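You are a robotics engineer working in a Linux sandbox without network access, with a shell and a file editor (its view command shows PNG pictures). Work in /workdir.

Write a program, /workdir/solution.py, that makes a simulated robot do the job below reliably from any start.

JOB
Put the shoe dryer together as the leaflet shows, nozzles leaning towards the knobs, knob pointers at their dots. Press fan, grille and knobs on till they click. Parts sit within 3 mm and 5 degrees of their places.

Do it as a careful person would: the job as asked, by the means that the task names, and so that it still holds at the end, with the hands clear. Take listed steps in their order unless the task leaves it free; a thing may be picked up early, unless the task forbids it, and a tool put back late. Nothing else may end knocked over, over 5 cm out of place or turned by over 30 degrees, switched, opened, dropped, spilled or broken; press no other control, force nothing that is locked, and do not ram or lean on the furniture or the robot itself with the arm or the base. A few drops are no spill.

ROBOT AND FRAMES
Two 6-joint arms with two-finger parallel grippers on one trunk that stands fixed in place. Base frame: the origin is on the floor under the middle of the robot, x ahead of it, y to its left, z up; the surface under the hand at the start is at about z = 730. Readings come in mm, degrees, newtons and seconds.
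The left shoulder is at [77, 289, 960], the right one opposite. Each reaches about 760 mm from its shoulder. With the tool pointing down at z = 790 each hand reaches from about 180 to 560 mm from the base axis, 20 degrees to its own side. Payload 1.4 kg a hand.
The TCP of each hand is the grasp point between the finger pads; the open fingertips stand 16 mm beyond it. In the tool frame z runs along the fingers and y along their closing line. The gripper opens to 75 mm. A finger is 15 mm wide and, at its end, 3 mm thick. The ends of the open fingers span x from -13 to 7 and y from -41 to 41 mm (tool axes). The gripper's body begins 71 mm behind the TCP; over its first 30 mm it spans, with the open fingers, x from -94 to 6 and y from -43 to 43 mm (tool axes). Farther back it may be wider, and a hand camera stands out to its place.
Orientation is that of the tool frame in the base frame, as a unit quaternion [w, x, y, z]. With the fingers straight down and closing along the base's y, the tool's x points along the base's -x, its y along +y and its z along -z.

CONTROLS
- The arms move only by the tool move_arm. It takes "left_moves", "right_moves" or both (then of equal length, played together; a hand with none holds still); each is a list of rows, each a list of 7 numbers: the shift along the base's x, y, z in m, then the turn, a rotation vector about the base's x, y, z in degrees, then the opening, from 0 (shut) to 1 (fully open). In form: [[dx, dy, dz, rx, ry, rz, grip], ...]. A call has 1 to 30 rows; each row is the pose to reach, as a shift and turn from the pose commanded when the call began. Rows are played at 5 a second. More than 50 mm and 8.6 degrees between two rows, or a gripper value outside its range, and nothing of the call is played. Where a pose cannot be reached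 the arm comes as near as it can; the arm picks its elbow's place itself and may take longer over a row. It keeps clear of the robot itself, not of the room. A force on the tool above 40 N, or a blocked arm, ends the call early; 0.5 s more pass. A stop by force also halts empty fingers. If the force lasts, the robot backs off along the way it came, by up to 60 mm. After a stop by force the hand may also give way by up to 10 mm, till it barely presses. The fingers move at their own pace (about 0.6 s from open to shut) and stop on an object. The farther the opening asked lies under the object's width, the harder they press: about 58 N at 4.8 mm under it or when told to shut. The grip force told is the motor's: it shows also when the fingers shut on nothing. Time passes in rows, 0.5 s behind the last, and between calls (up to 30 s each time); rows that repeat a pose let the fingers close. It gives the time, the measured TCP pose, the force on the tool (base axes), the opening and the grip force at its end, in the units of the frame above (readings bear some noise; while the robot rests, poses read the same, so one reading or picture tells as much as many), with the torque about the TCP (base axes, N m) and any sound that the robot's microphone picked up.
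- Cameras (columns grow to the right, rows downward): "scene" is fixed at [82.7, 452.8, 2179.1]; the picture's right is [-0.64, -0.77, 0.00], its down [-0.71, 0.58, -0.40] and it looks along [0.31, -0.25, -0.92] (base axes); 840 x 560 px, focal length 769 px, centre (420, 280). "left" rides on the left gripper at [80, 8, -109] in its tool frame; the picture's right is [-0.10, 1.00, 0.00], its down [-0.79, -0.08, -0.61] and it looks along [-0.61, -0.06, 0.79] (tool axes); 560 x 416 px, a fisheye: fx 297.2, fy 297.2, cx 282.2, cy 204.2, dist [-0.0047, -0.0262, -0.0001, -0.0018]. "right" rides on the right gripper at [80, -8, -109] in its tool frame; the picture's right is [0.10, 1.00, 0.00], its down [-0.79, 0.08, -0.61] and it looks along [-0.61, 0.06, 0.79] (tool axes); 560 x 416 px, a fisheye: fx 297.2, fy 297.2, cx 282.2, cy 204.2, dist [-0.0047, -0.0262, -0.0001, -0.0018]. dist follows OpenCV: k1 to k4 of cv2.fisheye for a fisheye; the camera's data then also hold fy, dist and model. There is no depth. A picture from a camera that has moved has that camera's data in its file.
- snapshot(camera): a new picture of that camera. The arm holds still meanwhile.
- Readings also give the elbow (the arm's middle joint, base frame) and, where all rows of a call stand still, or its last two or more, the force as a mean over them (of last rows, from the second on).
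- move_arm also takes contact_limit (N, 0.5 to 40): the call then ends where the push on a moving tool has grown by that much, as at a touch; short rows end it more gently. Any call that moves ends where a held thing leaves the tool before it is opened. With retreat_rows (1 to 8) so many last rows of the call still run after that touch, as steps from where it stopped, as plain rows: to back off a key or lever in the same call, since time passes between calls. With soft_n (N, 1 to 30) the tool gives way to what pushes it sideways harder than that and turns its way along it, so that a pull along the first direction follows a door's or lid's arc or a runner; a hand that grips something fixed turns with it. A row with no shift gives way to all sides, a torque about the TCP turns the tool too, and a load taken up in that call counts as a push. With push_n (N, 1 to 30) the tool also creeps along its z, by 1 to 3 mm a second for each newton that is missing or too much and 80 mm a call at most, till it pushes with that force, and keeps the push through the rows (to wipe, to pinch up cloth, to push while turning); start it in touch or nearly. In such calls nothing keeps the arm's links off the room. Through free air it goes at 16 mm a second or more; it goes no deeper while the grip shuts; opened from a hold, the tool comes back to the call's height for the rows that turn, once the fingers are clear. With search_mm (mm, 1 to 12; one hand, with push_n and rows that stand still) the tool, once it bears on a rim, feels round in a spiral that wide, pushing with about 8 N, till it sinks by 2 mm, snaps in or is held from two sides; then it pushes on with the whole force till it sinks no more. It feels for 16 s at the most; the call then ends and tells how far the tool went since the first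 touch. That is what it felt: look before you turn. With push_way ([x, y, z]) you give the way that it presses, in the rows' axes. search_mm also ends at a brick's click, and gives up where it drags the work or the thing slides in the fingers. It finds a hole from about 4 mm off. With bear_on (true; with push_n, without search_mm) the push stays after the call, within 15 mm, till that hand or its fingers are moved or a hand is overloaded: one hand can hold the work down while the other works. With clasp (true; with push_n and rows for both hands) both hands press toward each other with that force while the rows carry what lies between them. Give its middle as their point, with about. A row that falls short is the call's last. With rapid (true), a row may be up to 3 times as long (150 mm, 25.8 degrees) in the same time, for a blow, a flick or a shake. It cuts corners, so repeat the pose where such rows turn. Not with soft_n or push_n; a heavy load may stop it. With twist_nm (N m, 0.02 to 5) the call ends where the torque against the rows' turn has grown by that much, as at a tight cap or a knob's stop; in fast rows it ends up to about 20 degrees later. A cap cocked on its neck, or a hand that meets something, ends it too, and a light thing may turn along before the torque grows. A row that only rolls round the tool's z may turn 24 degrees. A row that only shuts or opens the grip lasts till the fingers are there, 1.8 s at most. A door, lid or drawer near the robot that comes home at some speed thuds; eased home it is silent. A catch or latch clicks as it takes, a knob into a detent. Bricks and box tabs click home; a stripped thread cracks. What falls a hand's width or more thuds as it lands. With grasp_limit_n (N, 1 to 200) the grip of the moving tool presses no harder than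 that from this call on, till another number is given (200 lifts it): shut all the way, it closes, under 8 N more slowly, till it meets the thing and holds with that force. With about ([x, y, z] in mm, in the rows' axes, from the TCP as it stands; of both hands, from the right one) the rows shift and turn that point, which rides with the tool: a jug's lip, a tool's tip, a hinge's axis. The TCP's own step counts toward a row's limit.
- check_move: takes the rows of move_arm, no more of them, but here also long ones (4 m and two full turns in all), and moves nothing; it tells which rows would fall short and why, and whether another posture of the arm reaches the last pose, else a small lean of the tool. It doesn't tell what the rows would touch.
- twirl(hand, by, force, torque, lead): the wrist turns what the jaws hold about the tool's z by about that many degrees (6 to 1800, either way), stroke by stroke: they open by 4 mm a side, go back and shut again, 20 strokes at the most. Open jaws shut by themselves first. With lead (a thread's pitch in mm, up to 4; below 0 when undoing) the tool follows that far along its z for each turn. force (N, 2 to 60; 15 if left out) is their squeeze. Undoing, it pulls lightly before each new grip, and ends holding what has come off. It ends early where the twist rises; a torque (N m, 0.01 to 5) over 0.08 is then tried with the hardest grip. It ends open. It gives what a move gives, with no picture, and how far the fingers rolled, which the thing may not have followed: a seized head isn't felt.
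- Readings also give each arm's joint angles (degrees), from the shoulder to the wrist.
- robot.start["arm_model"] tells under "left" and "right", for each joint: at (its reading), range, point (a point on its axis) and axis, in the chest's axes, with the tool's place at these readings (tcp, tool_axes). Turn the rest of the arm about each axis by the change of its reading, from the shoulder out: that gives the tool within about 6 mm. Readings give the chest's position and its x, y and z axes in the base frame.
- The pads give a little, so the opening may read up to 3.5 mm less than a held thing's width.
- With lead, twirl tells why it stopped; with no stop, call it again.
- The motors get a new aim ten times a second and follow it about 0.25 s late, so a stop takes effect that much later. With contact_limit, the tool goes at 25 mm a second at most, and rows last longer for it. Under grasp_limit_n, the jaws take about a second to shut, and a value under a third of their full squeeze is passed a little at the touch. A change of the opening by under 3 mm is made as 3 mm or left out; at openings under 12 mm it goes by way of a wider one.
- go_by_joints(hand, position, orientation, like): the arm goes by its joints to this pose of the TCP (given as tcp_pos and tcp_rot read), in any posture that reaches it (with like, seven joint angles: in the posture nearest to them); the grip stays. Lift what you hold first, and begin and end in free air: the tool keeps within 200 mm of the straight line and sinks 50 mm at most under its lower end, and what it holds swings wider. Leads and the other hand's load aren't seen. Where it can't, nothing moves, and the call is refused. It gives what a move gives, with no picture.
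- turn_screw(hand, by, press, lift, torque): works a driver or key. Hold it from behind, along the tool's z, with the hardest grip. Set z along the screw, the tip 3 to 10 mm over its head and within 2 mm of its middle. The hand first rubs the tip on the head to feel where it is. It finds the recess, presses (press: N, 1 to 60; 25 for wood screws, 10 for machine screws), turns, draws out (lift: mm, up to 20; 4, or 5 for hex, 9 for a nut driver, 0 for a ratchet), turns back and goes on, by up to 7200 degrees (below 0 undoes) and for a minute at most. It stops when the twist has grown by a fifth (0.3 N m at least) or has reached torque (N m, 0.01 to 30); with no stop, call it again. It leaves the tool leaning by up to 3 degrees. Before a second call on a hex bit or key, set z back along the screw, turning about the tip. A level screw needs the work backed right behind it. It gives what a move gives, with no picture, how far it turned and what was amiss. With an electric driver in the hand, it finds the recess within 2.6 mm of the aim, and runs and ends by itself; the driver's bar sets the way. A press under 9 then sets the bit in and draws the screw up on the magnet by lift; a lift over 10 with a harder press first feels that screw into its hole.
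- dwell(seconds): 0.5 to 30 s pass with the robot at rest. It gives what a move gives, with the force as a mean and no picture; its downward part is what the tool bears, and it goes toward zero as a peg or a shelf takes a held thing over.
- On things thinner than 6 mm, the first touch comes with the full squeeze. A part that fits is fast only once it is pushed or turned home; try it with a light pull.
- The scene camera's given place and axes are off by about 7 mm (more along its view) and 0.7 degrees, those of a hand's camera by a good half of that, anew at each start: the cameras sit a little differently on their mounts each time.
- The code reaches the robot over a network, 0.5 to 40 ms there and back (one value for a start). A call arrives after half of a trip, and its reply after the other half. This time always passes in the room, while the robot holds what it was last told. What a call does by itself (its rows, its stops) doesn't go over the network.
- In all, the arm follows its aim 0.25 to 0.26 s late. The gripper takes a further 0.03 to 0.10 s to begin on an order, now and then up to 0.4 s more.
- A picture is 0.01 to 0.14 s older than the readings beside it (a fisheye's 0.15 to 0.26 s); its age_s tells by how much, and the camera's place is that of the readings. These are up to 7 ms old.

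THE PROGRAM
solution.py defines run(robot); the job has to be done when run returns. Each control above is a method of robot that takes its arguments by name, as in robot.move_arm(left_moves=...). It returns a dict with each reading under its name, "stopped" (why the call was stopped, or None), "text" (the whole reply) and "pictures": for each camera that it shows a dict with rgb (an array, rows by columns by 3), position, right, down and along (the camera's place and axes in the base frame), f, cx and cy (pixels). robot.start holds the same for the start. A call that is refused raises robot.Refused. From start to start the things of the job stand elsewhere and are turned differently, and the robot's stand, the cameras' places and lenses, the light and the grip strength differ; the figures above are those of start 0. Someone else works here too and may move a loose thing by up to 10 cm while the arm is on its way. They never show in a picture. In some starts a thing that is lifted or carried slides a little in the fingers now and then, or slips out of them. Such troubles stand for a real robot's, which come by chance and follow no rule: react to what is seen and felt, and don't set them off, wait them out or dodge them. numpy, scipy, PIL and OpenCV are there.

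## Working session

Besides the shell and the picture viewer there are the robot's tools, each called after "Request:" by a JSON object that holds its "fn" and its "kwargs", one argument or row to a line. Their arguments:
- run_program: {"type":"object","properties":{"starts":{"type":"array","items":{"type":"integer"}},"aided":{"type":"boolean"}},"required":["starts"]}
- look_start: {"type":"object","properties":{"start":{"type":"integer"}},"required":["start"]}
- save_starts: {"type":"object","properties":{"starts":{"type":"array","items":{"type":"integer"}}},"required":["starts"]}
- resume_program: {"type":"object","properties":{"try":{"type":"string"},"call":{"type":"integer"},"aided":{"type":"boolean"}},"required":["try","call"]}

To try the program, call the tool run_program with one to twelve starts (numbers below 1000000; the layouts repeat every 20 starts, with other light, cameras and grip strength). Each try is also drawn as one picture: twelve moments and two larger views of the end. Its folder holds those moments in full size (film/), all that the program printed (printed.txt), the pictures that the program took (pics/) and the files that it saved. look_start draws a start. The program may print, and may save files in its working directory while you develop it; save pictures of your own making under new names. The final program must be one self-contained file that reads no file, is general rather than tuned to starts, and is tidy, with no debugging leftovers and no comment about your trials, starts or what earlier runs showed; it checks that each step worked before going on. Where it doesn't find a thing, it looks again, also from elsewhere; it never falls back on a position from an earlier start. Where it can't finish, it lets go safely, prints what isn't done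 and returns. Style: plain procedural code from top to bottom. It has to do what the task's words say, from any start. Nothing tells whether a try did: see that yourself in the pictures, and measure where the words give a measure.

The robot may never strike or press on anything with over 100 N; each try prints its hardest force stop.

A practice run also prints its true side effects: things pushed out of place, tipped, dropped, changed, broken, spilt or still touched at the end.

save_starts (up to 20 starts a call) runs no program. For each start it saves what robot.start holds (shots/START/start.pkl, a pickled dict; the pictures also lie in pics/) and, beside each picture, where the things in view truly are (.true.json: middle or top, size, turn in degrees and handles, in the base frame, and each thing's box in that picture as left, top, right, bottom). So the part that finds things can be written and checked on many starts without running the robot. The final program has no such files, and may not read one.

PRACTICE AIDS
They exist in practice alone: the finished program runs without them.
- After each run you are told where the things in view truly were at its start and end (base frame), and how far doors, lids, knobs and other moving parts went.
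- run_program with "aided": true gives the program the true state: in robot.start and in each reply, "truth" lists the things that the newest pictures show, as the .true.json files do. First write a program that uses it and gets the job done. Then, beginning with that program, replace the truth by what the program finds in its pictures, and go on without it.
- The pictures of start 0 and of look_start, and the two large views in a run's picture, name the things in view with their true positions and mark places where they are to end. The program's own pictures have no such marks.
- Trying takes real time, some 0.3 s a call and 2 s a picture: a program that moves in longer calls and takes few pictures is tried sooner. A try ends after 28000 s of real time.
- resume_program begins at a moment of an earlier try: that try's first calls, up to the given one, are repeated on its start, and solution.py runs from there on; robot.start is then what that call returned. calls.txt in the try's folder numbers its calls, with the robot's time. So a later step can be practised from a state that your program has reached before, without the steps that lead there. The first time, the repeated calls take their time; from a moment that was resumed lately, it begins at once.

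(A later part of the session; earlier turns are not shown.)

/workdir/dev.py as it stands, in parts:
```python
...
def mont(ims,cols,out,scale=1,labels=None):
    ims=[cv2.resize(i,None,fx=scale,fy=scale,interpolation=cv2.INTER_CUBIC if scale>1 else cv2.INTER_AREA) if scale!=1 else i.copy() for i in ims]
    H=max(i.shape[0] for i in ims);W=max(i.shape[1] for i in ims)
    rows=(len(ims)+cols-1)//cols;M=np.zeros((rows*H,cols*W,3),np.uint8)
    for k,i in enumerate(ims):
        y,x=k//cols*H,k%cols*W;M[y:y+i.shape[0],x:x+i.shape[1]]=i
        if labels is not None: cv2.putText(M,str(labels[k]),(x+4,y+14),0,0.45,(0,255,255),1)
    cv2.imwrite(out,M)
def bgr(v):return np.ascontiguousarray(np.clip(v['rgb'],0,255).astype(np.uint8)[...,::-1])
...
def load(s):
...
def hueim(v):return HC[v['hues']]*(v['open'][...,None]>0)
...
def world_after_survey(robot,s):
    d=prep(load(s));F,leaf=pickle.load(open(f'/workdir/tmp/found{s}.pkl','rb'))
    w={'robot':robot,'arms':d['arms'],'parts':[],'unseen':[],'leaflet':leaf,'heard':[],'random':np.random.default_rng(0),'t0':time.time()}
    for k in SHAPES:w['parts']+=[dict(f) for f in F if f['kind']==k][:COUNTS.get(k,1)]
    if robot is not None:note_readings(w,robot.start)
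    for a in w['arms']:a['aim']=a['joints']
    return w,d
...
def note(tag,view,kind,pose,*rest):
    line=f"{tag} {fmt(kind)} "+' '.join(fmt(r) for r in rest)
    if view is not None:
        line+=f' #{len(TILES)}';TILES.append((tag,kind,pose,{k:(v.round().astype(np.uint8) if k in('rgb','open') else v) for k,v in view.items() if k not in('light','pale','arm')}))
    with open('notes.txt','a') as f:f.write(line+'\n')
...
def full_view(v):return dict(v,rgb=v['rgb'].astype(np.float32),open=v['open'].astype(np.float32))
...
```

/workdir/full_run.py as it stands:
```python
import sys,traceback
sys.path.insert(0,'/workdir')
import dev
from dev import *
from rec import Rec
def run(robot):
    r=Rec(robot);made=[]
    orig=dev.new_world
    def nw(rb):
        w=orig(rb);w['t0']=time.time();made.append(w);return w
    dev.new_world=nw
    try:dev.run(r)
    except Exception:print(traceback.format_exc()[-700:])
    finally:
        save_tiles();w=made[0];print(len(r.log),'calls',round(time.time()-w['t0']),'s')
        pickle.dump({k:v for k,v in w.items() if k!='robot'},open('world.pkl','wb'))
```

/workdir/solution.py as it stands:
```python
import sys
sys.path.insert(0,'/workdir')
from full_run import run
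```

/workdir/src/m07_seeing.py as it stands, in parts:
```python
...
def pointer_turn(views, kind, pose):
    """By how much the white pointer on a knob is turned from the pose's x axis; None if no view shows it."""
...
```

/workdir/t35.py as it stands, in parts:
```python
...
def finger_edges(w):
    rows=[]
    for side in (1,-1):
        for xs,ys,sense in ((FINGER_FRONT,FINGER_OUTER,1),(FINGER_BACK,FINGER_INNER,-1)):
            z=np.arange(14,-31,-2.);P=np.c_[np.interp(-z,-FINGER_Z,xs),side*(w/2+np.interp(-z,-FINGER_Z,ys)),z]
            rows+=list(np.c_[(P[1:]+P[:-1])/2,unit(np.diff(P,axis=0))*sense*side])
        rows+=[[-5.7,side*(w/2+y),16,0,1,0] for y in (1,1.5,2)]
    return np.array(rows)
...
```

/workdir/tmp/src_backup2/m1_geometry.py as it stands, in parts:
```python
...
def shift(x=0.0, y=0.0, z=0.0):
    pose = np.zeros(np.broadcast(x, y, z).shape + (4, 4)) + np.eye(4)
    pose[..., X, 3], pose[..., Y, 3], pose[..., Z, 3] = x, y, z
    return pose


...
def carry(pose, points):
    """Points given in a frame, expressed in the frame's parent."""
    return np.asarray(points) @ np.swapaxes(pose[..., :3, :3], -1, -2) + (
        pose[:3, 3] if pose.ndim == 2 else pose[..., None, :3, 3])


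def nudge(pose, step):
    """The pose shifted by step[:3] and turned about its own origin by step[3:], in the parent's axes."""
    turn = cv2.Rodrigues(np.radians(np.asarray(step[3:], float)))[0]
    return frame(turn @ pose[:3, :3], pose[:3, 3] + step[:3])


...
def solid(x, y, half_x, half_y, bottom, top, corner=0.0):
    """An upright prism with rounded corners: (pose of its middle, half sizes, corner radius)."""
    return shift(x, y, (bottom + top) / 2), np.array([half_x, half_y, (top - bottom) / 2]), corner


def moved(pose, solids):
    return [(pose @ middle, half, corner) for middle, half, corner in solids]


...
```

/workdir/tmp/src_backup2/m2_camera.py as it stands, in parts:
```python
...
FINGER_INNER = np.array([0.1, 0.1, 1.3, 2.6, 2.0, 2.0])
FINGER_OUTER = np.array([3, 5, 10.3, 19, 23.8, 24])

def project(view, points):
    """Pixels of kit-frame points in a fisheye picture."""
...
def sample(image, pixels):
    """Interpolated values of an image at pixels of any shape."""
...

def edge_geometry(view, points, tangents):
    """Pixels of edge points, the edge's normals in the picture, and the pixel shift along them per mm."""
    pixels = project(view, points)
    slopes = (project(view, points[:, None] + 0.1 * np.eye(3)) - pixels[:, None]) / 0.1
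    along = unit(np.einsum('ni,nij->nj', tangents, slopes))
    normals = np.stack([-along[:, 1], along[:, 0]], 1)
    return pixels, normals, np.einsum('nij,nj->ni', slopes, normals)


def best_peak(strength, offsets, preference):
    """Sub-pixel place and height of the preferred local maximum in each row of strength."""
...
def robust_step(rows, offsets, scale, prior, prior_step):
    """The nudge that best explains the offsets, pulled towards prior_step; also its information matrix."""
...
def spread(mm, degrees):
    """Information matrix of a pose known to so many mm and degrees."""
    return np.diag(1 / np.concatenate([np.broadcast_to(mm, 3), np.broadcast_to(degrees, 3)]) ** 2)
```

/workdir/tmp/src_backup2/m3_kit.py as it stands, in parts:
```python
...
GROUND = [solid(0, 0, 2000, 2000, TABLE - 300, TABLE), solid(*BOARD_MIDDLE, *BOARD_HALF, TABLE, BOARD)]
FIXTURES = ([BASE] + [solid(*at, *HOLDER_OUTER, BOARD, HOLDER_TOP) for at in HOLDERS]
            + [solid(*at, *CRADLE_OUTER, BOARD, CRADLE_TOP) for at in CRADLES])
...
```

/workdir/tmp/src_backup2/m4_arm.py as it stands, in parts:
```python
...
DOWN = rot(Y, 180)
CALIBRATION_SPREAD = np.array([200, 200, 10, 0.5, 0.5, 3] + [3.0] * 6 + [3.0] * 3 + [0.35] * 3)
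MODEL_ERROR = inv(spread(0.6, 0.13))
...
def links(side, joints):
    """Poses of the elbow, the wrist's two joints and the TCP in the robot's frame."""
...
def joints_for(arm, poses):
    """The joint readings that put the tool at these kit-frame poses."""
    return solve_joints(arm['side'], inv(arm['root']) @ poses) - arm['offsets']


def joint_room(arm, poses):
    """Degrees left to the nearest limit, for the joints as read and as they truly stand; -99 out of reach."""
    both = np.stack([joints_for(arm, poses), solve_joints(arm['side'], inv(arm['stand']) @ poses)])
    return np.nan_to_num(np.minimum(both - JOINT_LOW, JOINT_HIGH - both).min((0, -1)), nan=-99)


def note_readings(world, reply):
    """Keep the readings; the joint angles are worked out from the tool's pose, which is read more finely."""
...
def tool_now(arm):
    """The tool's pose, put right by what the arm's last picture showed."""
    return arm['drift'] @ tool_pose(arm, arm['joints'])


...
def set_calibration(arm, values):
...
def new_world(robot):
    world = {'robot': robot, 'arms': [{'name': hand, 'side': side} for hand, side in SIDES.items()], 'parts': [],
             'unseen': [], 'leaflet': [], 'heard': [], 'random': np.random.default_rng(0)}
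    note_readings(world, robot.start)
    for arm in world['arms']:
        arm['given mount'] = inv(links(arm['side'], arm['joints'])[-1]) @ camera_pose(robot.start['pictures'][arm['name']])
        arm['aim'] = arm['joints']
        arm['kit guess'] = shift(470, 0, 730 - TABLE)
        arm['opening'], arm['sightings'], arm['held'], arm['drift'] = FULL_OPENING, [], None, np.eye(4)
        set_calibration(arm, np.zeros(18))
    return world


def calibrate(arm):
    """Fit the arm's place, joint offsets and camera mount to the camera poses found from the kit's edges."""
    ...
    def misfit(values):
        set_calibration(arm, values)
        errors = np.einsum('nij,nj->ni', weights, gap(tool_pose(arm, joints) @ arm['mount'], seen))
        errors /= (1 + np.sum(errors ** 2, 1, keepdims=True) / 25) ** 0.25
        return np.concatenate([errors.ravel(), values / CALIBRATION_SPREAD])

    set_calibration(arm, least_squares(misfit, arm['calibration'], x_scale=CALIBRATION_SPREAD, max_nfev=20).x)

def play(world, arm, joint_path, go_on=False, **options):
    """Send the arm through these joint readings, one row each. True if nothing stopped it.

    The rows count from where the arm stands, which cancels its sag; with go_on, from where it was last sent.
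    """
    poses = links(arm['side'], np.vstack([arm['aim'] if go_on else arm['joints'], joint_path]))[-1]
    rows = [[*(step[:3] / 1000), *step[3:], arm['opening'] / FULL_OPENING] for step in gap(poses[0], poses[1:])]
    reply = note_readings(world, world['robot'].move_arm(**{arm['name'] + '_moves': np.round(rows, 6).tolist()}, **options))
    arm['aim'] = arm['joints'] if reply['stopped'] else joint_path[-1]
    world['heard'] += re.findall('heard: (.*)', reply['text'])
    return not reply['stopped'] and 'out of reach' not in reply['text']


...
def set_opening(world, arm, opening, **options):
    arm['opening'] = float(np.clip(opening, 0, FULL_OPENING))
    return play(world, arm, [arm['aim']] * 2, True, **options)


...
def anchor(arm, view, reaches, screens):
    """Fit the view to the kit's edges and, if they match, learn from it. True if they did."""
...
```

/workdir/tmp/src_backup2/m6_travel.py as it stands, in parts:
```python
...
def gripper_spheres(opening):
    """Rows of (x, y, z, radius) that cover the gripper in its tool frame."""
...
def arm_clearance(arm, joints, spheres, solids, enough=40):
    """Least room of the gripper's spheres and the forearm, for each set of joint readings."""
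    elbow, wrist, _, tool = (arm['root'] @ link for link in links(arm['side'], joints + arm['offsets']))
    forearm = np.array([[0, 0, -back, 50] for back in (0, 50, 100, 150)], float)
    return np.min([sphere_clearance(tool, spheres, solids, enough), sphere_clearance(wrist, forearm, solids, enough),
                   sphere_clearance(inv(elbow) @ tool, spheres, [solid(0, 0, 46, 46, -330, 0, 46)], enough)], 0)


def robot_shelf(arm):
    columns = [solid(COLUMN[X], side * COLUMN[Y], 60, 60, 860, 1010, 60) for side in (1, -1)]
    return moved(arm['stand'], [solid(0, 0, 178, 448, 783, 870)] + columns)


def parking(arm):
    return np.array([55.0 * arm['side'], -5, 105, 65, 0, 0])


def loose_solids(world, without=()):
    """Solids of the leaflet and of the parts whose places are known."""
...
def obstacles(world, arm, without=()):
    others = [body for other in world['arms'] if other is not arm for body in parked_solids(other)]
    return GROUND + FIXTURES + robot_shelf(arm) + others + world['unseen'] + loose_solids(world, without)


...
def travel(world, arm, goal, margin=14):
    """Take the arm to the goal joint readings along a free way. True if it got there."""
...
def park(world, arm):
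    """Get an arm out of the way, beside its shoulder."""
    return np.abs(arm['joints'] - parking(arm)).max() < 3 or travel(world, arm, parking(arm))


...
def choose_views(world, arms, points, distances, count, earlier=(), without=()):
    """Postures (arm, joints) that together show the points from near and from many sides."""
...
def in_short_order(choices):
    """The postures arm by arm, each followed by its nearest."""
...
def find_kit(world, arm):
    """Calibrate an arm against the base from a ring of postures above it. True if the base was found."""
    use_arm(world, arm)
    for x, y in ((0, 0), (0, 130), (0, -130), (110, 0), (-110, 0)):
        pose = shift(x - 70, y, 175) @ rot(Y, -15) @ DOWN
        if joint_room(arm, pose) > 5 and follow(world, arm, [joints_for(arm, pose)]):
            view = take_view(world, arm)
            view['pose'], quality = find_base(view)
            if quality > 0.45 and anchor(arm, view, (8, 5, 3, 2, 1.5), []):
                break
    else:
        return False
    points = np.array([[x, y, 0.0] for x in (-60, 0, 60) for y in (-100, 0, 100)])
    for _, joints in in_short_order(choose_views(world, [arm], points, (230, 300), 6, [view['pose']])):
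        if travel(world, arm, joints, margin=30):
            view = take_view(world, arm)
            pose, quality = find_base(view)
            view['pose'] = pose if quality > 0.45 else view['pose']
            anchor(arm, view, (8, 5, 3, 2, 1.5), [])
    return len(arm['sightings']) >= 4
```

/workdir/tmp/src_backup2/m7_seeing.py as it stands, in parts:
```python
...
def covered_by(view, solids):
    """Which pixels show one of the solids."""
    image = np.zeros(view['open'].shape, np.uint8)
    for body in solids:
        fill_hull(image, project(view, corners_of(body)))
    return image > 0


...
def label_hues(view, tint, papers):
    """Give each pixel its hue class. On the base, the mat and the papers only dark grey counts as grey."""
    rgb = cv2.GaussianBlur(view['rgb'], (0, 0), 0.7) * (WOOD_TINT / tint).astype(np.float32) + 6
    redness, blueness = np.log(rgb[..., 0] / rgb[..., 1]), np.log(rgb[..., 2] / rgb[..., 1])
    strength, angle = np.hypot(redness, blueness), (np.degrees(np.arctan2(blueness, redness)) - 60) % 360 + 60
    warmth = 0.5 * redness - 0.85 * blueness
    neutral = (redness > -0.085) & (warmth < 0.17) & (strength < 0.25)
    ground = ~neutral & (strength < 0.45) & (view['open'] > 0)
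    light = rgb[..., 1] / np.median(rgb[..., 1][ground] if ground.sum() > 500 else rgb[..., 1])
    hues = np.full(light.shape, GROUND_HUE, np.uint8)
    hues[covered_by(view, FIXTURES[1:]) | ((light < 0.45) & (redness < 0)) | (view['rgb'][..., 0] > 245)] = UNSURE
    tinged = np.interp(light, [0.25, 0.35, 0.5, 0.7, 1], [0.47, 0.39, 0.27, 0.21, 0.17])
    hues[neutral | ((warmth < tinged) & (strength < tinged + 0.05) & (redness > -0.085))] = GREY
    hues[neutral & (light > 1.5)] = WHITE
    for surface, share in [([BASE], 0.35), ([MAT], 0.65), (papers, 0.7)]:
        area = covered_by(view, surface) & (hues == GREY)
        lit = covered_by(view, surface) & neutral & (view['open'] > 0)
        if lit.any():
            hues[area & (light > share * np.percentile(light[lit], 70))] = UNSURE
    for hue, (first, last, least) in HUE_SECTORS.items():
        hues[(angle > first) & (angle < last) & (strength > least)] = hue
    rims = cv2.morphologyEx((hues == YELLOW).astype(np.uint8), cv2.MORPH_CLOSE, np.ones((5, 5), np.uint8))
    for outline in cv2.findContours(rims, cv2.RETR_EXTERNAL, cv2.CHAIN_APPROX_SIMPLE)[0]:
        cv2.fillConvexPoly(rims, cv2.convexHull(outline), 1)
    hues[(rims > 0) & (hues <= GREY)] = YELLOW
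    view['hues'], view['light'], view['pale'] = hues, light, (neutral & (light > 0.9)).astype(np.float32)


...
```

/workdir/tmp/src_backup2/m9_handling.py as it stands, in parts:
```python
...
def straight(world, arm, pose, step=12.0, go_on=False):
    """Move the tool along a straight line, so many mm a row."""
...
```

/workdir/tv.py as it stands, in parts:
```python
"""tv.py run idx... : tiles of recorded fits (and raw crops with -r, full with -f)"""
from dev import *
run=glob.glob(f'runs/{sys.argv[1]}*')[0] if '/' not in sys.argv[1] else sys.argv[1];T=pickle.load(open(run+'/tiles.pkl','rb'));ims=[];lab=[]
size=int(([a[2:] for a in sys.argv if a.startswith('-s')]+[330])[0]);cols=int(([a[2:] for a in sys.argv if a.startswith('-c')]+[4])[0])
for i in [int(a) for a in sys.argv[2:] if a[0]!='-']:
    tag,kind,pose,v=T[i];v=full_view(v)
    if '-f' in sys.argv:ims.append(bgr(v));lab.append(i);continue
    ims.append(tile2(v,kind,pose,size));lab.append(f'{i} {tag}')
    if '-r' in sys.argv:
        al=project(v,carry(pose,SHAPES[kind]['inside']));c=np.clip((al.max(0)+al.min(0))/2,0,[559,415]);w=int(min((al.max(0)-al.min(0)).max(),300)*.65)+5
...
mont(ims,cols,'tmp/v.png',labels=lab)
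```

```bash
cd /workdir; sed -n '166,180p' runs/021_start25/notes.txt | cut -c1-170 | grep "^load" ; sed -n '104,118p;137,182p' runs/021_start26/notes.txt | cut -c1-150; python3 tv.py runs/021_start25 58 59 60 61 65 66 67 68 -r -s200 -c8
```

```text
load timer knob [-0.3 0.5 -0.2 -0.0 -0.1 0.0] 0.17 0.31 slip 0.60 [-0.2 1.2 -3.2 -0.2 -26.9 0.0] True #58
load timer knob [-0.1 0.2 -0.0 -0.0 0.0 0.0] 0.39 0.57 slip 0.61 [1.3 0.6 -1.7 -0.2 18.8 -0.0] True #59
load timer knob [0.1 0.1 -0.0 0.0 -0.0 0.0] 0.39 0.58 slip 0.61 [-3.0 0.7 6.4 -0.1 1.1 0.0] True #60
load timer knob [0.1 0.0 0.0 0.0 -0.0 0.0] 0.40 0.59 slip 0.62 [1.1 -0.4 -3.4 0.1 -2.8 0.0] True #61
load timer knob [0.1 -0.2 0.1 0.0 -0.0 0.0] 0.06 0.21 slip 0.65 [4.3 1.7 -4.6 -0.3 -7.9 -0.0] True #65
load timer knob [0.0 -0.0 -0.0 -0.0 0.0 -0.0] 0.43 0.61 slip 0.62 [0.8 -0.1 -1.5 -0.0 -1.0 -0.0] True #66
MOVE timer knob right [-162.5 -126.4 -50.1] 1.00 to [-57.0 -32.0 0.5] 1.00 skew 0.00 slant 10.00 1 272 262.15
check timer knob [0.1 0.4 0.0 0.3 -0.1 -0.2] 0.53 0.74 #31
shut timer knob 23.70 24.52 [1.0 0.4 0.3] [-0.5 -0.8 1.0]
load timer knob [-0.2 -0.5 -0.2 0.0 0.0 -0.0] 0.13 0.30 slip 0.65 [-1.9 -2.0 2.1 0.3 -0.2 -0.1] True #32
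load timer knob [0.0 -0.2 -0.1 0.0 -0.0 0.0] 0.46 0.62 slip 0.61 [0.8 -0.3 -1.1 -0.0 1.9 0.0] True #33
load timer knob [-0.1 -0.1 0.1 0.0 -0.0 -0.0] 0.47 0.62 slip 0.64 [-0.5 -0.1 0.7 0.0 -0.2 -0.0] True #34
landed timer knob [-0.5 -1.5 -9.8 -0.6 0.3 -0.0] [-1.7 -1.6 0.2]
load timer knob [0.0 0.2 0.0 -0.0 0.0 -0.0] 0.30 0.45 slip 0.59 [0.5 0.1 -0.6 -0.1 2.3 0.0] True #35
pointer timer knob -0.37 True
  press 8 [0.3 -1.2 -1.9 -0.5 0.2 -0.2] [0.3 0.9 9.4] []
  press 11 [0.2 -1.6 -2.2 -0.4 0.1 -0.1] [1.2 1.5 12.1] []
  press 14 [-0.5 -1.5 -2.8 -0.3 0.1 0.0] [-2.9 -2.4 13.8] []
  press 17 [0.0 -1.7 -4.1 -0.4 0.0 0.0] [0.0 -0.5 15.6] ['snap']
seat timer knob [-0.1 0.1 -0.8 -0.2 0.3 0.0] 0.36 [6.2 5.6 5.7] #36
plan long duct 1.38 [1.4 1.4 1.4 inf]
MOVE long duct right [-90.7 191.1 -40.5] -0.00 to [49.0 -98.0 -18.0] 1.00 skew 0.00 slant 45.00 1 365 347.87
check long duct [0.8 0.1 0.1 -0.8 -0.3 -0.1] 0.46 0.64 #47
shut long duct 27.10 27.60 [2.8 -0.2 0.4] [-0.3 -0.2 0.1]
load long duct [-0.6 -0.0 -1.0 -0.0 -0.0 -0.1] 0.26 0.35 slip 0.44 [2.1 -0.8 1.5 -0.4 2.2 -0.8] True #48
load long duct [-0.1 -0.0 -0.3 -0.0 -0.1 -0.0] 0.22 0.20 slip 0.38 [22.1 0.0 16.4 0.0 21.6 -0.5] True #49
load long duct [-0.0 0.2 0.2 0.0 -0.0 0.1] 0.19 0.33 slip 0.48 [15.6 -1.5 -0.5 0.3 4.6 0.2] True #50
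landed long duct [0.6 -1.4 5.5 0.1 -0.2 0.0] [2.7 -0.4 7.9]
loaded long duct [0.4 0.3 6.2 0.3 -0.3 -0.0]
  stroke 0 -5.14 [0.9 2.7 0.3 0.4] [-1.2 -0.9 7.1] 1.20 [0.0 0.0]
  stroke 1 -4.85 [1.3 -1.8 0.2 -0.5] [2.0 1.8 8.2] 1.21 [-0.3 -0.1]
  stroke 2 -5.43 [-0.7 3.2 0.6 -0.3] [-6.1 -1.4 6.2] 1.19 [-0.4 -0.4]
  stroke 3 -4.70 [1.9 -1.5 0.2 0.0] [-3.5 1.4 6.6] 1.21 [-0.6 -0.6]
  stroke 4 -4.73 [-1.9 2.1 0.3 -0.6] [-4.9 -1.0 5.5] 1.25 [-0.6 -0.7]
  stroke 5 -4.97 [3.2 0.5 0.3 -0.0] [-1.8 -0.7 6.4] 1.30 [-0.8 -1.1]
  stroke 6 -4.96 [0.3 -1.3 0.6 -0.9] [2.8 0.7 5.5] 1.41 [-1.3 -1.0]
  stroke 7 -5.34 [1.7 3.0 0.7 -0.1] [-2.9 -1.1 6.0] 1.49 [-1.7 -1.2]
  stroke 8 -5.22 [1.1 -3.9 0.5 -0.8] [1.6 1.2 7.2] 1.49 [-2.1 -1.1]
  stroke 9 -5.48 [-2.7 7.9 0.8 -0.3] [-2.9 -0.5 5.5] 1.28 [-1.8 -1.7]
load long duct [0.1 -0.7 -0.0 0.2 0.1 0.0] 0.35 0.44 slip 0.48 [2.3 1.0 2.7 0.2 1.0 0.7] True #51
load long duct [-0.4 0.1 0.0 -0.2 -0.2 -0.2] 0.43 0.50 slip 0.55 [2.1 0.4 2.4 -0.4 0.4 -0.2] True #52
landed long duct [1.1 -2.1 4.5 -0.3 -0.4 -0.1] [-1.1 0.0 8.4]
loaded long duct [1.1 -0.2 5.7 -0.1 -0.5 -0.1]
  stroke 0 -5.24 [0.4 2.2 0.1 -0.2] [-1.8 -1.4 6.0] 1.20 [0.0 0.0]
  stroke 1 -5.29 [2.7 -1.9 -0.1 -0.3] [2.7 1.6 10.5] 1.21 [-0.5 -0.0]
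  stroke 2 -4.87 [-0.8 1.5 0.1 -0.5] [-1.3 -0.5 6.7] 1.23 [-0.7 0.0]
  stroke 3 -4.92 [3.0 -0.8 0.0 0.2] [-2.8 -0.7 7.3] 1.30 [-1.1 -0.1]
  stroke 4 -5.24 [0.9 -1.5 0.1 -1.2] [1.6 -0.5 8.0] 1.44 [-1.7 0.2]
  stroke 5 -5.46 [4.2 3.5 0.4 -0.6] [-3.8 -0.9 7.2] 1.44 [-2.4 -0.1]
  stroke 6 -5.55 [4.6 -2.0 0.4 -1.7] [5.7 3.7 7.8] 1.48 [-3.8 -0.3]
  stroke 7 -5.66 [2.1 3.1 0.5 -1.1] [-2.9 -1.4 4.3] 1.52 [-4.8 -0.5]
  stroke 8 -5.27 [4.8 -1.6 0.3 -1.3] [0.2 1.8 7.9] 1.57 [-5.0 -0.7]
  stroke 9 -6.04 [0.5 2.6 0.6 -1.8] [6.6 -0.7 6.4] 1.62 [-5.0 -0.9]
  stroke 10 -4.95 [5.4 -0.8 0.3 -0.9] [-4.8 1.1 6.7] 1.71 [-5.0 -1.1]
  stroke 11 -4.84 [-0.9 -2.0 0.3 -1.5] [1.1 1.0 6.0] 1.76 [-5.0 -0.7]
  stroke 12 -5.91 [2.9 2.3 0.4 -0.5] [3.6 -0.3 8.8] 1.85 [-5.0 -0.8]
  stroke 13 -4.59 [0.3 -2.2 0.4 -1.5] [-3.8 2.2 6.1] 1.97 [-5.0 -0.8]
  stroke 14 -6.51 [2.1 7.5 0.9 -1.1] [4.3 -2.2 8.5] 1.92 [-5.0 -1.6]
  stroke 15 8.72 [6.2 -21.7 -2.7 -0.7] [-0.9 -0.6 1.0] 1.92 [-5.0 -1.6]
  stroke 16 37.28 [-8.2 -31.9 -5.2 1.7] [-6.1 -4.8 1.9] 1.92 [-5.0 -1.6]
seat long duct [0.1 -0.2 -0.3 -0.3 -0.1 -0.2] 0.05 [-0.8 -1.2 -1.5 -1.6 -1.5] #53
seat long duct [0.4 -1.3 -3.6 -0.7 -0.2 0.2] 0.05 [-0.9 -1.8 -1.7 -2.1 -1.9] #54
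seat long duct [3.4 -3.0 0.9 -1.9 -2.4 -0.9] 0.05 [-1.1 -1.4 -1.6 -1.9 -2.0] #55
closer long duct [-9.6 3.8 102.2 6.4 175.9 -7.8] -0.12 7 #56
closer long duct [0.9 -1.2 -2.3 -0.5 -1.4 -0.9] -0.14 9 #57
found long duct [40.8 -165.0 -10.3] 0.79 0.73
plan long duct 1.63 [2.2 2.3 1.6]
```

View /workdir/tmp/v.png

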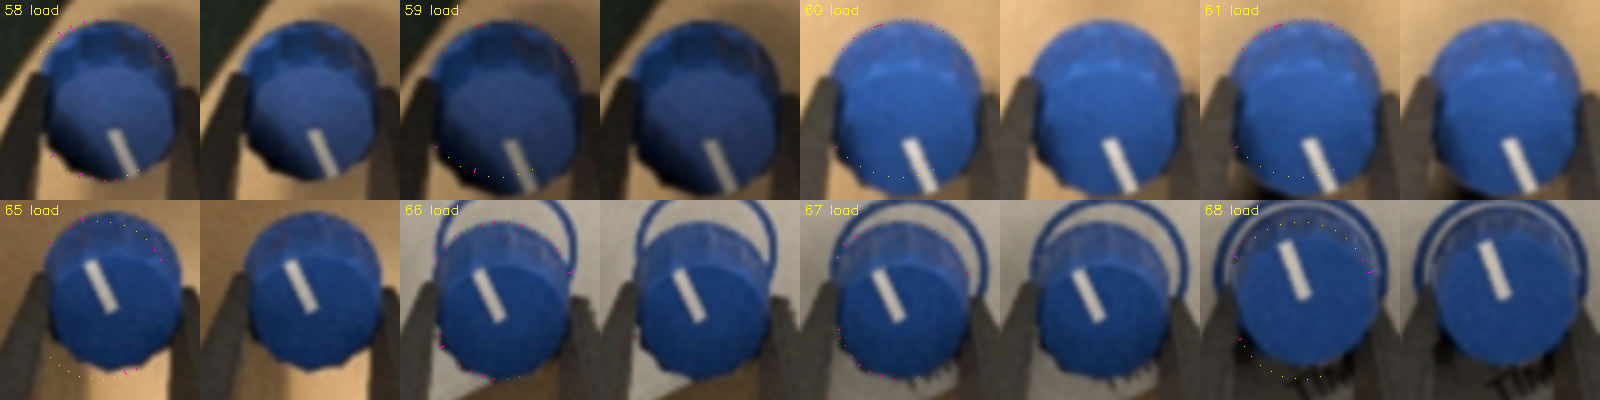

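```bash
cd /workdir; ls runs/021_start25 ; ls runs/021_start25/pics | wc -l; ls runs/021_start25/pics | sed -n '100,106p'; head -c 600 shots/5/pics/000_left.true.json; echo; sed -n '1,3p;410,414p' runs/021_start25/calls.txt | cut -c1-250; du -sh runs; df -h /workdir | tail -1
```

```text
calls.txt
film
film.png
notes.txt
pics
printed.txt
solution.py
tiles.pkl
world.pkl
1064
1039_right.png
1046_right.json
1046_right.png
104_left.json
104_left.png
1056_right.json
1056_right.png
{"time_s": 0.0, "things": [{"name": "long duct", "centre": [463.0, 429.0, 792.0], "size": [36.0, 28.0, 103.0], "yaw": 0.0, "tilt": 0, "foot_top_z": [741.0, 844.0], "box": [401, 159, 445, 221]}, {"name": "dryer nozzle", "centre": [523.0, -104.0, 784.0], "size": [40.0, 55.0, 86.0], "yaw": 86.0, "tilt": 0, "foot_top_z": [741.0, 827.0], "box": [86, 220, 117, 265]}, {"name": "long duct", "centre": [313.0, 227.0, 792.0], "size": [36.0, 28.0, 103.0], "yaw": -56.0, "tilt": 0, "foot_top_z": [741.0, 844.0], "box": [237, 65, 281, 121]}, {"name": "dryer nozzle", "centre": [617.0, -242.0, 741.0], "size": [
1 2.7 s move_arm
2 5.5 s move_arm
3 9.8 s move_arm
410 682.9 s move_arm
411 684.4 s move_arm
412 685.9 s move_arm
413 687.4 s move_arm
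414 688.5 s move_arm
2.1G	runs
/dev/vda        252G  4.0G   78G   5% /
```

```bash
cd /workdir; cat > t37.py <<'E'
from dev import *
for run in ('021_start25','021_start26'):
    T=pickle.load(open(f'runs/{run}/tiles.pkl','rb'));w=pickle.load(open(f'runs/{run}/world.pkl','rb'))
    for i,(tag,kind,pose,v) in enumerate(T):
        if tag=='seat' and kind.endswith('knob'):
            v=full_view(v);print(run,i,kind,pointer_turn([v],kind,shift(*SHAFTS[kind],.5)),pointer_turn([v],kind,shift(*pose[:3,3])),pose[:3,3])
    for a in w['arms']:
        el,wr,h,t=links(a['side'],parking(a));S=carry(t,gripper_spheres(75)[:,:3]);print('park',a['name'],(a['side']*S[:,1]+gripper_spheres(75)[:,3]).max(),wr[:3,3],t[:3,3])
E
python3 t37.py; grep -h "^seat" runs/021_start2[56]/notes.txt | cut -c1-130
```

```text
021_start25 56 heat knob -0.4857275843486567 3.728486782986886 [-56.98  31.71  -0.44]
021_start25 82 timer knob -1.542250221434181 -0.4029391211896228 [-57.3  -32.09  -0.26]
park left 611.1140395294916 [ 202.64  503.71 1239.54] [213.94 519.85 996.04]
park right 611.1140395294916 [ 202.64 -503.71 1239.54] [ 213.94 -519.85  996.04]
021_start26 30 heat knob -0.37327984361441974 0.01303963292597066 [-56.95  32.01   1.12]
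021_start26 36 timer knob 2.2739955286829017 1.3383110344139546 [-57.13 -31.92  -0.28]
park left 611.1140395294916 [ 202.64  503.71 1239.54] [213.94 519.85 996.04]
park right 611.1140395294916 [ 202.64 -503.71 1239.54] [ 213.94 -519.85  996.04]
seat fan wheel [-1.2 -0.1 2.1 -0.1 -0.9 0.1] 0.61 [7.8 7.4 7.5 4.5] #6
seat fan wheel [0.0 -0.1 0.1 0.0 -0.6 -0.1] 0.66 [8.8 8.4 8.4 4.9] #7
seat dust filter [-0.3 0.8 -0.6 0.1 -0.2 -0.0] 0.59 [7.9 7.4 5.2] #12
seat grille [0.3 0.2 -2.0 -1.0 -0.9 0.1] 0.61 [8.0 7.5] #17
seat cartridge [2.2 0.6 26.3 -0.9 -2.4 -0.7] 0.37 [4.7 4.1 4.0 3.8 3.5 4.5 4.5 4.8] #22
seat cartridge [0.8 0.0 0.7 0.9 1.1 -1.4] 0.38 [5.4 3.9 4.1 3.6 1.9 2.5 2.2 2.4] #23
seat cartridge [0.0 -0.1 -1.0 -0.4 0.1 -0.5] 0.54 [6.8 6.4 5.1 4.2 4.1 4.0 3.3 3.6] #28
seat heat knob [0.0 -0.3 -0.9 -0.1 -0.1 -0.0] 0.41 [6.4 5.8 5.9] #56
seat timer knob [-0.3 -0.1 -0.8 -0.0 0.1 0.0] 0.40 [6.5 6.0 6.1] #82
seat long duct [3.9 -0.2 0.6 -0.2 -2.5 0.2] 0.60 [6.5 6.0 3.7 4.0 2.8] #97
seat long duct [0.4 0.5 -0.4 0.4 -0.4 -0.1] 0.62 [6.3 5.8 5.0 4.0 4.2] #102
seat long duct [0.1 -3.1 -0.0 -1.8 -0.4 -0.2] 0.49 [5.6 5.2 4.8 3.7 3.3] #109
seat long duct [3.2 -0.0 -0.1 0.2 -1.8 1.6] 0.58 [6.0 5.4 3.6 2.8 2.6] #114
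seat short duct [1.7 0.4 -2.1 0.0 -0.0 0.9] 0.50 [6.3 5.7 3.6 3.3 2.5] #119
seat short duct [-0.4 1.3 0.1 0.6 -0.5 0.2] 0.43 [7.3 6.8 5.1 4.0 4.4] #120
seat short duct [-0.2 0.5 -0.9 -0.1 1.0 -0.0] 0.56 [7.1 6.6 4.6 4.6 4.5] #125
seat nozzle [-1.8 -0.0 -1.1 0.1 2.3 -0.6] 0.35 [4.7 3.9 2.6 1.6 1.3] #189
seat nozzle [-2.1 1.0 -1.4 -0.4 2.7 -0.5] 0.47 [6.3 5.4 3.7 2.9 0.5] #194
seat fan wheel [-0.5 -0.3 -0.1 0.0 -0.8 0.0] 0.58 [6.8 5.7 2.3 0.6] #4
seat dust filter [-0.2 -0.3 -0.1 0.3 -1.1 -0.3] 0.70 [8.3 7.8 7.1] #9
seat grille [1.1 0.4 -1.2 1.3 -1.5 0.1] 0.56 [7.9 7.2] #14
seat cartridge [-0.2 0.2 -0.3 -0.2 -0.1 0.1] 0.57 [7.0 6.5 2.8 3.0 2.4 2.4 2.2 3.2] #19
seat cartridge [-0.2 -0.0 -0.7 0.1 -0.1 0.1] 0.54 [6.5 4.6 1.8 1.3 1.3 0.5 0.6 0.9] #24
seat heat knob [0.0 0.0 0.6 -0.7 1.1 -0.0] 0.50 [5.8 5.5 7.1] #30
seat timer knob [-0.1 0.1 -0.8 -0.2 0.3 0.0] 0.36 [6.2 5.6 5.7] #36
seat long duct [2.3 -0.1 0.0 0.0 -1.4 0.4] 0.62 [7.0 6.6 4.1 3.4 3.2] #41
seat long duct [0.1 -0.2 -0.3 -0.3 -0.1 -0.2] 0.05 [-0.8 -1.2 -1.5 -1.6 -1.5] #53
seat long duct [0.4 -1.3 -3.6 -0.7 -0.2 0.2] 0.05 [-0.9 -1.8 -1.7 -2.1 -1.9] #54
seat long duct [3.4 -3.0 0.9 -1.9 -2.4 -0.9] 0.05 [-1.1 -1.4 -1.6 -1.9 -2.0] #55
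seat long duct [2.4 -0.2 -0.3 -0.1 -1.2 -0.2] 0.55 [6.6 6.2 3.1 2.7 2.4] #62
seat long duct [3.1 0.2 0.3 0.1 -1.9 0.1] 0.56 [5.8 5.5 3.6 3.2 2.7] #67
seat long duct [1.0 0.6 -0.3 0.0 0.4 0.2] 0.73 [8.5 5.9 6.0 5.2 4.9] #72
seat short duct [1.5 -0.8 -0.1 -0.0 -0.6 0.6] 0.67 [8.3 4.3 4.8 4.9 3.4] #77
seat short duct [-0.1 0.0 -0.9 -0.2 0.6 -0.2] 0.58 [7.3 6.4 4.5 3.9 4.1] #87
seat nozzle [-0.3 0.5 1.0 2.5 0.4 -2.5] 0.40 [6.0 5.6 4.5 1.1 1.2] #94
seat nozzle [-2.3 -1.0 -1.0 -0.3 2.8 -0.2] 0.39 [5.3 4.7 4.8 2.1 1.0] #101
seat nozzle [-0.7 0.9 0.3 1.2 0.8 -0.2] 0.40 [5.9 5.3 4.3 1.0 0.1] #106
seat nozzle [-2.0 0.3 0.5 -0.2 1.5 -0.1] 0.39 [5.1 4.6 3.9 1.7 0.3] #111
```

```bash
cd /workdir; cat > t38.py <<'E'
from dev import *
ims=[];lab=[]
for run,idx in (('021_start25',(20,21,27,31,36,186,187,192)),('021_start26',(48,49,50,51,52,92,99,104))):
    T=pickle.load(open(f'runs/{run}/tiles.pkl','rb'));w=pickle.load(open(f'runs/{run}/world.pkl','rb'))
    for i in idx:
        tag,kind,pose,v=T[i];v=full_view(v)
        c=project(v,carry(pose,SHAPES[kind]['inside']));c=np.clip((c.max(0)+c.min(0))/2,90,[469,325]).astype(int)
        sl=np.s_[c[1]-90:c[1]+90,c[0]-90:c[0]+90]
        ims+= [np.ascontiguousarray(bgr(v)[sl]),np.ascontiguousarray(hueim(v)[sl]).astype(np.uint8)];lab+=[f'{i} {kind}','']
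mont(ims,8,'tmp/v.png',labels=lab)
E
python3 t38.py
```

```text
(no output)
```

View /workdir/tmp/v.png

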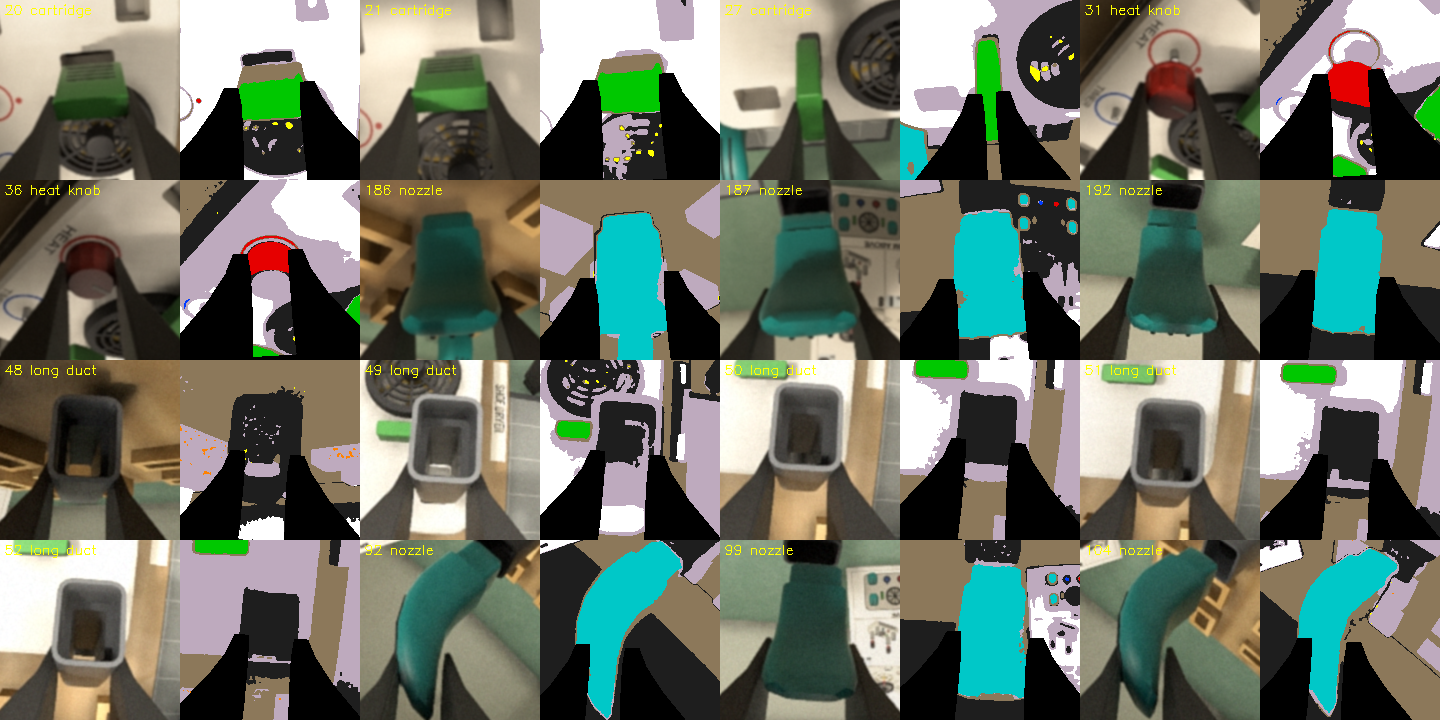

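```bash
cd /workdir; rm -rf tmp/src_backup3; cp -r src tmp/src_backup3; cat > ed.py <<'E'
"""dev: small replace helper"""
import glob
def rep(mod,old,new):
    f=glob.glob(f'/workdir/src/{mod}*.py')[0];s=open(f).read()
    assert s.count(old)==1,(mod,s.count(old),old[:60])
    open(f,'w').write(s.replace(old,new))
def func(mod,name,new):
    f=glob.glob(f'/workdir/src/{mod}*.py')[0];s=open(f).read()
    a=s.index(f'\ndef {name}(')+1;lines=s[a:].split('\n');n=1
    while n<len(lines) and (not lines[n] or lines[n][0] in ' )'):n+=1
    while not lines[n-1].strip():n-=1
    b=a+len('\n'.join(lines[:n]))
    s=s[:a]+new.strip('\n')+s[b:] if new.strip() else s[:a]+s[b:].lstrip('\n')
    open(f,'w').write(s)
E
cat > e1.py <<'E'
from ed import *
rep('m02','FINGER_OUTER = np.array([3, 5, 10.3, 19, 23.8, 24])','FINGER_OUTER = np.array([3, 4.9, 9.6, 18.5, 23.8, 24])')
rep('m02','def edge_geometry(','''def finger_edges(width):
    """Rows of (point, tangent) on the open fingers' outline; the picture gets darker to the tangent's right."""
    z, rows = np.arange(14, -31, -2.0), []
    for side in (1, -1):
        for x, y, sense in ((FINGER_FRONT, FINGER_OUTER - 0.45, 1), (FINGER_BACK, FINGER_INNER + 0.45, -1)):
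            points = np.column_stack([np.interp(-z, -FINGER_Z, x), side * (width / 2 + np.interp(-z, -FINGER_Z, y)), z])
            rows += list(np.hstack([(points[1:] + points[:-1]) / 2, np.diff(points, axis=0) * sense * side]))
    return np.array(rows)


def edge_geometry(''')
rep('m03','FIXTURES = (','''WALLS = [solid(0, 945, 2000, 300, TABLE, 1500), solid(900, 0, 300, 2000, TABLE, 1500)]
CLOTH = moved(shift(135, -535) @ rot(Z, -58), [solid(0, 0, 120, 55, TABLE, TABLE + 35, 45)])
FIXTURES = (''')
rep('m04','[3.0] * 6 + [3.0] * 3 + [0.35] * 3)','[3.0] * 6 + [4.0] * 3 + [0.35] * 3)\nFINGER_ERROR = np.array([0.45, 0.25, 1.0])')
rep('m04',"""        set_calibration(arm, np.zeros(18))
""","""        arm['tcp seen'] = []
        set_calibration(arm, np.zeros(18))
""")
rep('m04',"""        return np.concatenate([errors.ravel(), values / CALIBRATION_SPREAD])
""","""        fingers = [carry(arm['mount'], point) / FINGER_ERROR for point in arm['tcp seen']]
        return np.concatenate([errors.ravel(), *fingers, values / CALIBRATION_SPREAD])
""")
rep('m04','def play(','''def find_fingers(arm, views):
    """Learn where the camera sees the TCP, from the mean of pictures taken with the gripper open."""
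    view, edges = dict(views[0], pose=arm['mount']), finger_edges(arm['width'])
    image = np.log(np.mean([view['rgb'] for view in views], (0, 3)) + 10).astype(np.float32)
    for reach in (8, 5, 3, 2):
        pixels, normals, slopes = edge_geometry(view, edges[:, :3], edges[:, 3:])
        offsets = np.arange(-reach - 1.25, reach + 1.3, 0.5)
        profile = sample(image, pixels[:, None] + offsets[:, None] * normals[:, None])
        offsets = (offsets[3:] + offsets[:-3]) / 2
        found, strength = best_peak(profile[:, :-3] - profile[:, 3:], offsets, np.exp(-0.5 * (offsets / reach) ** 2))
        rows, found = np.hstack([-slopes, 0 * slopes])[strength > 0.12], found[strength > 0.12]
        step, _ = robust_step(rows, found, reach / 4, spread(3, 1), gap(view['pose'], arm['mount']))
        view['pose'] = nudge(view['pose'], step)
    note('fingers', None, arm['name'], None, gap(arm['mount'], view['pose'])[:3], int(np.sum(np.abs(found - rows @ step) < 1)))  # DBG
    if np.sum(np.abs(found - rows @ step) < 1) > len(edges) / 2:
        arm['tcp seen'] = [inv(view['pose'])[:3, 3]]
        calibrate(arm)


def play(''')
rep('m06',"for back in (0, 50, 100, 150)], float)","for back in range(0, 251, 50)], float)")
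rep('m06',"return np.array([55.0 * arm['side'], -5, 105, 65, 0, 0])","return np.array([62.0 * arm['side'], -20, 120, 65, 0, 0])")
rep('m06',"return GROUND + FIXTURES + robot_shelf(arm) + others + world['unseen'] + loose_solids(world, without)","return GROUND + FIXTURES + WALLS + CLOTH + robot_shelf(arm) + others + world['unseen'] + loose_solids(world, without)")
rep('m06',"""    for _, joints in in_short_order(choose_views(world, [arm], points, (230, 300), 6, [view['pose']])):
""","""    views = [view]
    for _, joints in in_short_order(choose_views(world, [arm], points, (230, 300), 6, [view['pose']])):
""")
rep('m06',"""            anchor(arm, view, (8, 5, 3, 2, 1.5), [])
    return len""","""            anchor(arm, view, (8, 5, 3, 2, 1.5), [])
            views.append(view)
    find_fingers(arm, views)
    return len""")
rep('m07',"""    hues[covered_by(view, FIXTURES[1:]) | ((light""","""    hues[covered_by(view, FIXTURES) | ((light""")
E
python3 e1.py
cat > exp_wall.py <<'E'
from dev import *
import dev
def run(robot):
    w,d=world_after_survey(robot,5);a=w['arms'][0]
    for arm in w['arms']:arm['tcp seen']=[]
    park(w,w['arms'][1]);set_opening(w,a,0)
    for x,z in ((-60,150),(100,250)):
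        tool=shift(x,590,z)@rot(X,55)@DOWN@rot(Z,0)
        print('room',joint_room(a,tool),travel(w,a,joints_for(a,tool)))
        r=robot.move_arm(left_moves=[[0,.005*k,0,0,0,0,0] for k in range(1,26)],contact_limit=4);note_readings(w,r)
        S=gripper_spheres(0);P=carry(tool_now(a),S[:,:3]);print(r['stopped'],(P[:,1]+S[:,3]).max(),tool_now(a)[:3,3],a['force'])
        a['aim']=a['joints'];straight(w,a,tool)
E
echo "from exp_wall import run" | sed '1i import sys;sys.path.insert(0,"/workdir")' > solution.py; cat solution.py
```

```text
import sys;sys.path.insert(0,"/workdir")
from exp_wall import run
```

Request:
{"fn": "resume_program", "kwargs": {
  "try": "runs/011_start5",
  "call": 79,
  "aided": true
}}

```text
start 5: the program ran to its end; ended at 150 s after 7 calls; force stops 0; side effects: none; picture: runs/022_start5/film.png
truly, at the start (base frame, mm): long duct middle [463.0, 429.0, 792.0], turned 0.0 degrees; dryer nozzle middle [523.0, -104.0, 784.0], turned 86.0 degrees; long duct middle [313.0, 227.0, 792.0], turned -56.0 degrees; dryer nozzle middle [617.0, -242.0, 741.0], turned 105.0 degrees; long duct middle [559.0, 149.0, 781.0], turned 81.0 degrees; dryer nozzle middle [409.0, -228.0, 784.0], turned 172.0 degrees; long duct middle [331.0, 526.0, 748.0], turned -116.0 degrees; dryer nozzle middle [379.0, -299.0, 786.0], turned -90.0 degrees; short duct middle [348.0, 295.0, 780.0], turned -167.0 degrees; charcoal cartridge middle [215.0, 415.0, 763.0], turned 162.0 degrees; short duct middle [541.0, 301.0, 769.0], turned -6.0 degrees; charcoal cartridge middle [438.0, 209.0, 763.0], turned -155.0 degrees; dust filter middle [273.0, -325.0, 748.0], turned 172.0 degrees; heat knob middle [283.0, 83.0, 750.0], turned 160.0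 degrees; timer knob middle [217.0, -16.0, 750.0], turned -119.0 degrees; fan wheel middle [214.0, -196.0, 753.0], turned 21.0 degrees
truly, at the end (base frame, mm): long duct middle [463.0, 429.0, 792.0], turned 0.0 degrees; dryer nozzle middle [523.0, -104.0, 784.0], turned 86.0 degrees; long duct middle [313.0, 227.0, 792.0], turned -56.0 degrees; dryer nozzle middle [617.0, -242.0, 741.0], turned 105.0 degrees; long duct middle [559.0, 149.0, 781.0], turned 81.0 degrees; dryer nozzle middle [409.0, -228.0, 784.0], turned 172.0 degrees; long duct middle [331.0, 526.0, 748.0], turned -116.0 degrees; dryer nozzle middle [379.0, -299.0, 786.0], turned -90.0 degrees; short duct middle [348.0, 295.0, 780.0], turned -167.0 degrees; charcoal cartridge middle [215.0, 415.0, 763.0], turned 162.0 degrees; short duct middle [541.0, 301.0, 769.0], turned -6.0 degrees; charcoal cartridge middle [438.0, 209.0, 763.0], turned -155.0 degrees; dust filter middle [273.0, -325.0, 748.0], turned 172.0 degrees; heat knob middle [283.0, 83.0, 750.0], turned 160.0 degrees; timer knob middle [217.0, -16.0, 750.0], turned -119.0 degrees; fan wheel middle [214.0, -196.0, 753.0], turned 21.0 degrees
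room 42.55238859692699 True
stopped in row 4 (left hand): the force on the tool changed by as much as was asked; the commanded pose now lies on the row's line, as far along as the tool got 613.4407484611787 [-60.76 599.06 154.08] [0.1 0.  1.1]
room -99.0 False
stopped in row 3 (left hand): the force on the tool changed by as much as was asked; the commanded pose now lies on the row's line, as far along as the tool got 607.9443639929045 [-59.16 593.56 149.84] [0.9 0.1 0. ]
```

```bash
cd /workdir; cat > exp_wall.py <<'E'
from dev import *
import dev
def run(robot):
    w,d=world_after_survey(robot,5);a=w['arms'][0]
    for arm in w['arms']:arm['tcp seen']=[]
    park(w,w['arms'][1]);set_opening(w,a,0)
    tool=shift(-60,595,150)@rot(X,55)@DOWN
    travel(w,a,joints_for(a,tool));out=[]
    for k in range(1,20):
        play(w,a,[joints_for(a,shift(y=5*k)@tool)]*3,True)
        S=gripper_spheres(0);P=carry(tool_now(a),S[:,:3]);out.append('%.0f:%.0f'%((P[:,1]+S[:,3]).max(),a['force'][1]))
        if abs(a['force'][1])>6:break
    print(*out);straight(w,a,tool)
E
```

```text
(no output)
```

Request:
{"fn": "resume_program", "kwargs": {
  "try": "runs/011_start5",
  "call": 79
}}

```text
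start 5: the program ran to its end; ended at 160 s after 16 calls; force stops 0; side effects: none; picture: runs/023_start5/film.png
truly, at the start (base frame, mm): long duct middle [463.0, 429.0, 792.0], turned 0.0 degrees; dryer nozzle middle [523.0, -104.0, 784.0], turned 86.0 degrees; long duct middle [313.0, 227.0, 792.0], turned -56.0 degrees; dryer nozzle middle [617.0, -242.0, 741.0], turned 105.0 degrees; long duct middle [559.0, 149.0, 781.0], turned 81.0 degrees; dryer nozzle middle [409.0, -228.0, 784.0], turned 172.0 degrees; long duct middle [331.0, 526.0, 748.0], turned -116.0 degrees; dryer nozzle middle [379.0, -299.0, 786.0], turned -90.0 degrees; short duct middle [348.0, 295.0, 780.0], turned -167.0 degrees; charcoal cartridge middle [215.0, 415.0, 763.0], turned 162.0 degrees; short duct middle [541.0, 301.0, 769.0], turned -6.0 degrees; charcoal cartridge middle [438.0, 209.0, 763.0], turned -155.0 degrees; dust filter middle [273.0, -325.0, 748.0], turned 172.0 degrees; heat knob middle [283.0, 83.0, 750.0], turned 160.0 degrees; timer knob middle [217.0, -16.0, 750.0], turned -119.0 degrees; fan wheel middle [214.0, -196.0, 753.0], turned 21.0 degrees
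truly, at the end (base frame, mm): long duct middle [463.0, 429.0, 792.0], turned 0.0 degrees; dryer nozzle middle [523.0, -104.0, 784.0], turned 86.0 degrees; long duct middle [313.0, 227.0, 792.0], turned -56.0 degrees; dryer nozzle middle [617.0, -242.0, 741.0], turned 105.0 degrees; long duct middle [559.0, 149.0, 781.0], turned 81.0 degrees; dryer nozzle middle [409.0, -228.0, 784.0], turned 172.0 degrees; long duct middle [331.0, 526.0, 748.0], turned -116.0 degrees; dryer nozzle middle [379.0, -299.0, 786.0], turned -90.0 degrees; short duct middle [348.0, 295.0, 780.0], turned -167.0 degrees; charcoal cartridge middle [215.0, 415.0, 763.0], turned 162.0 degrees; short duct middle [541.0, 301.0, 769.0], turned -6.0 degrees; charcoal cartridge middle [438.0, 209.0, 763.0], turned -155.0 degrees; dust filter middle [273.0, -325.0, 748.0], turned 172.0 degrees; heat knob middle [283.0, 83.0, 750.0], turned 160.0 degrees; timer knob middle [217.0, -16.0, 750.0], turned -119.0 degrees; fan wheel middle [214.0, -196.0, 753.0], turned 21.0 degrees
613:-1 618:-1 623:-1 628:-1 633:-1 638:-1 643:-1 648:-2 652:-2 652:-6 653:-9
```

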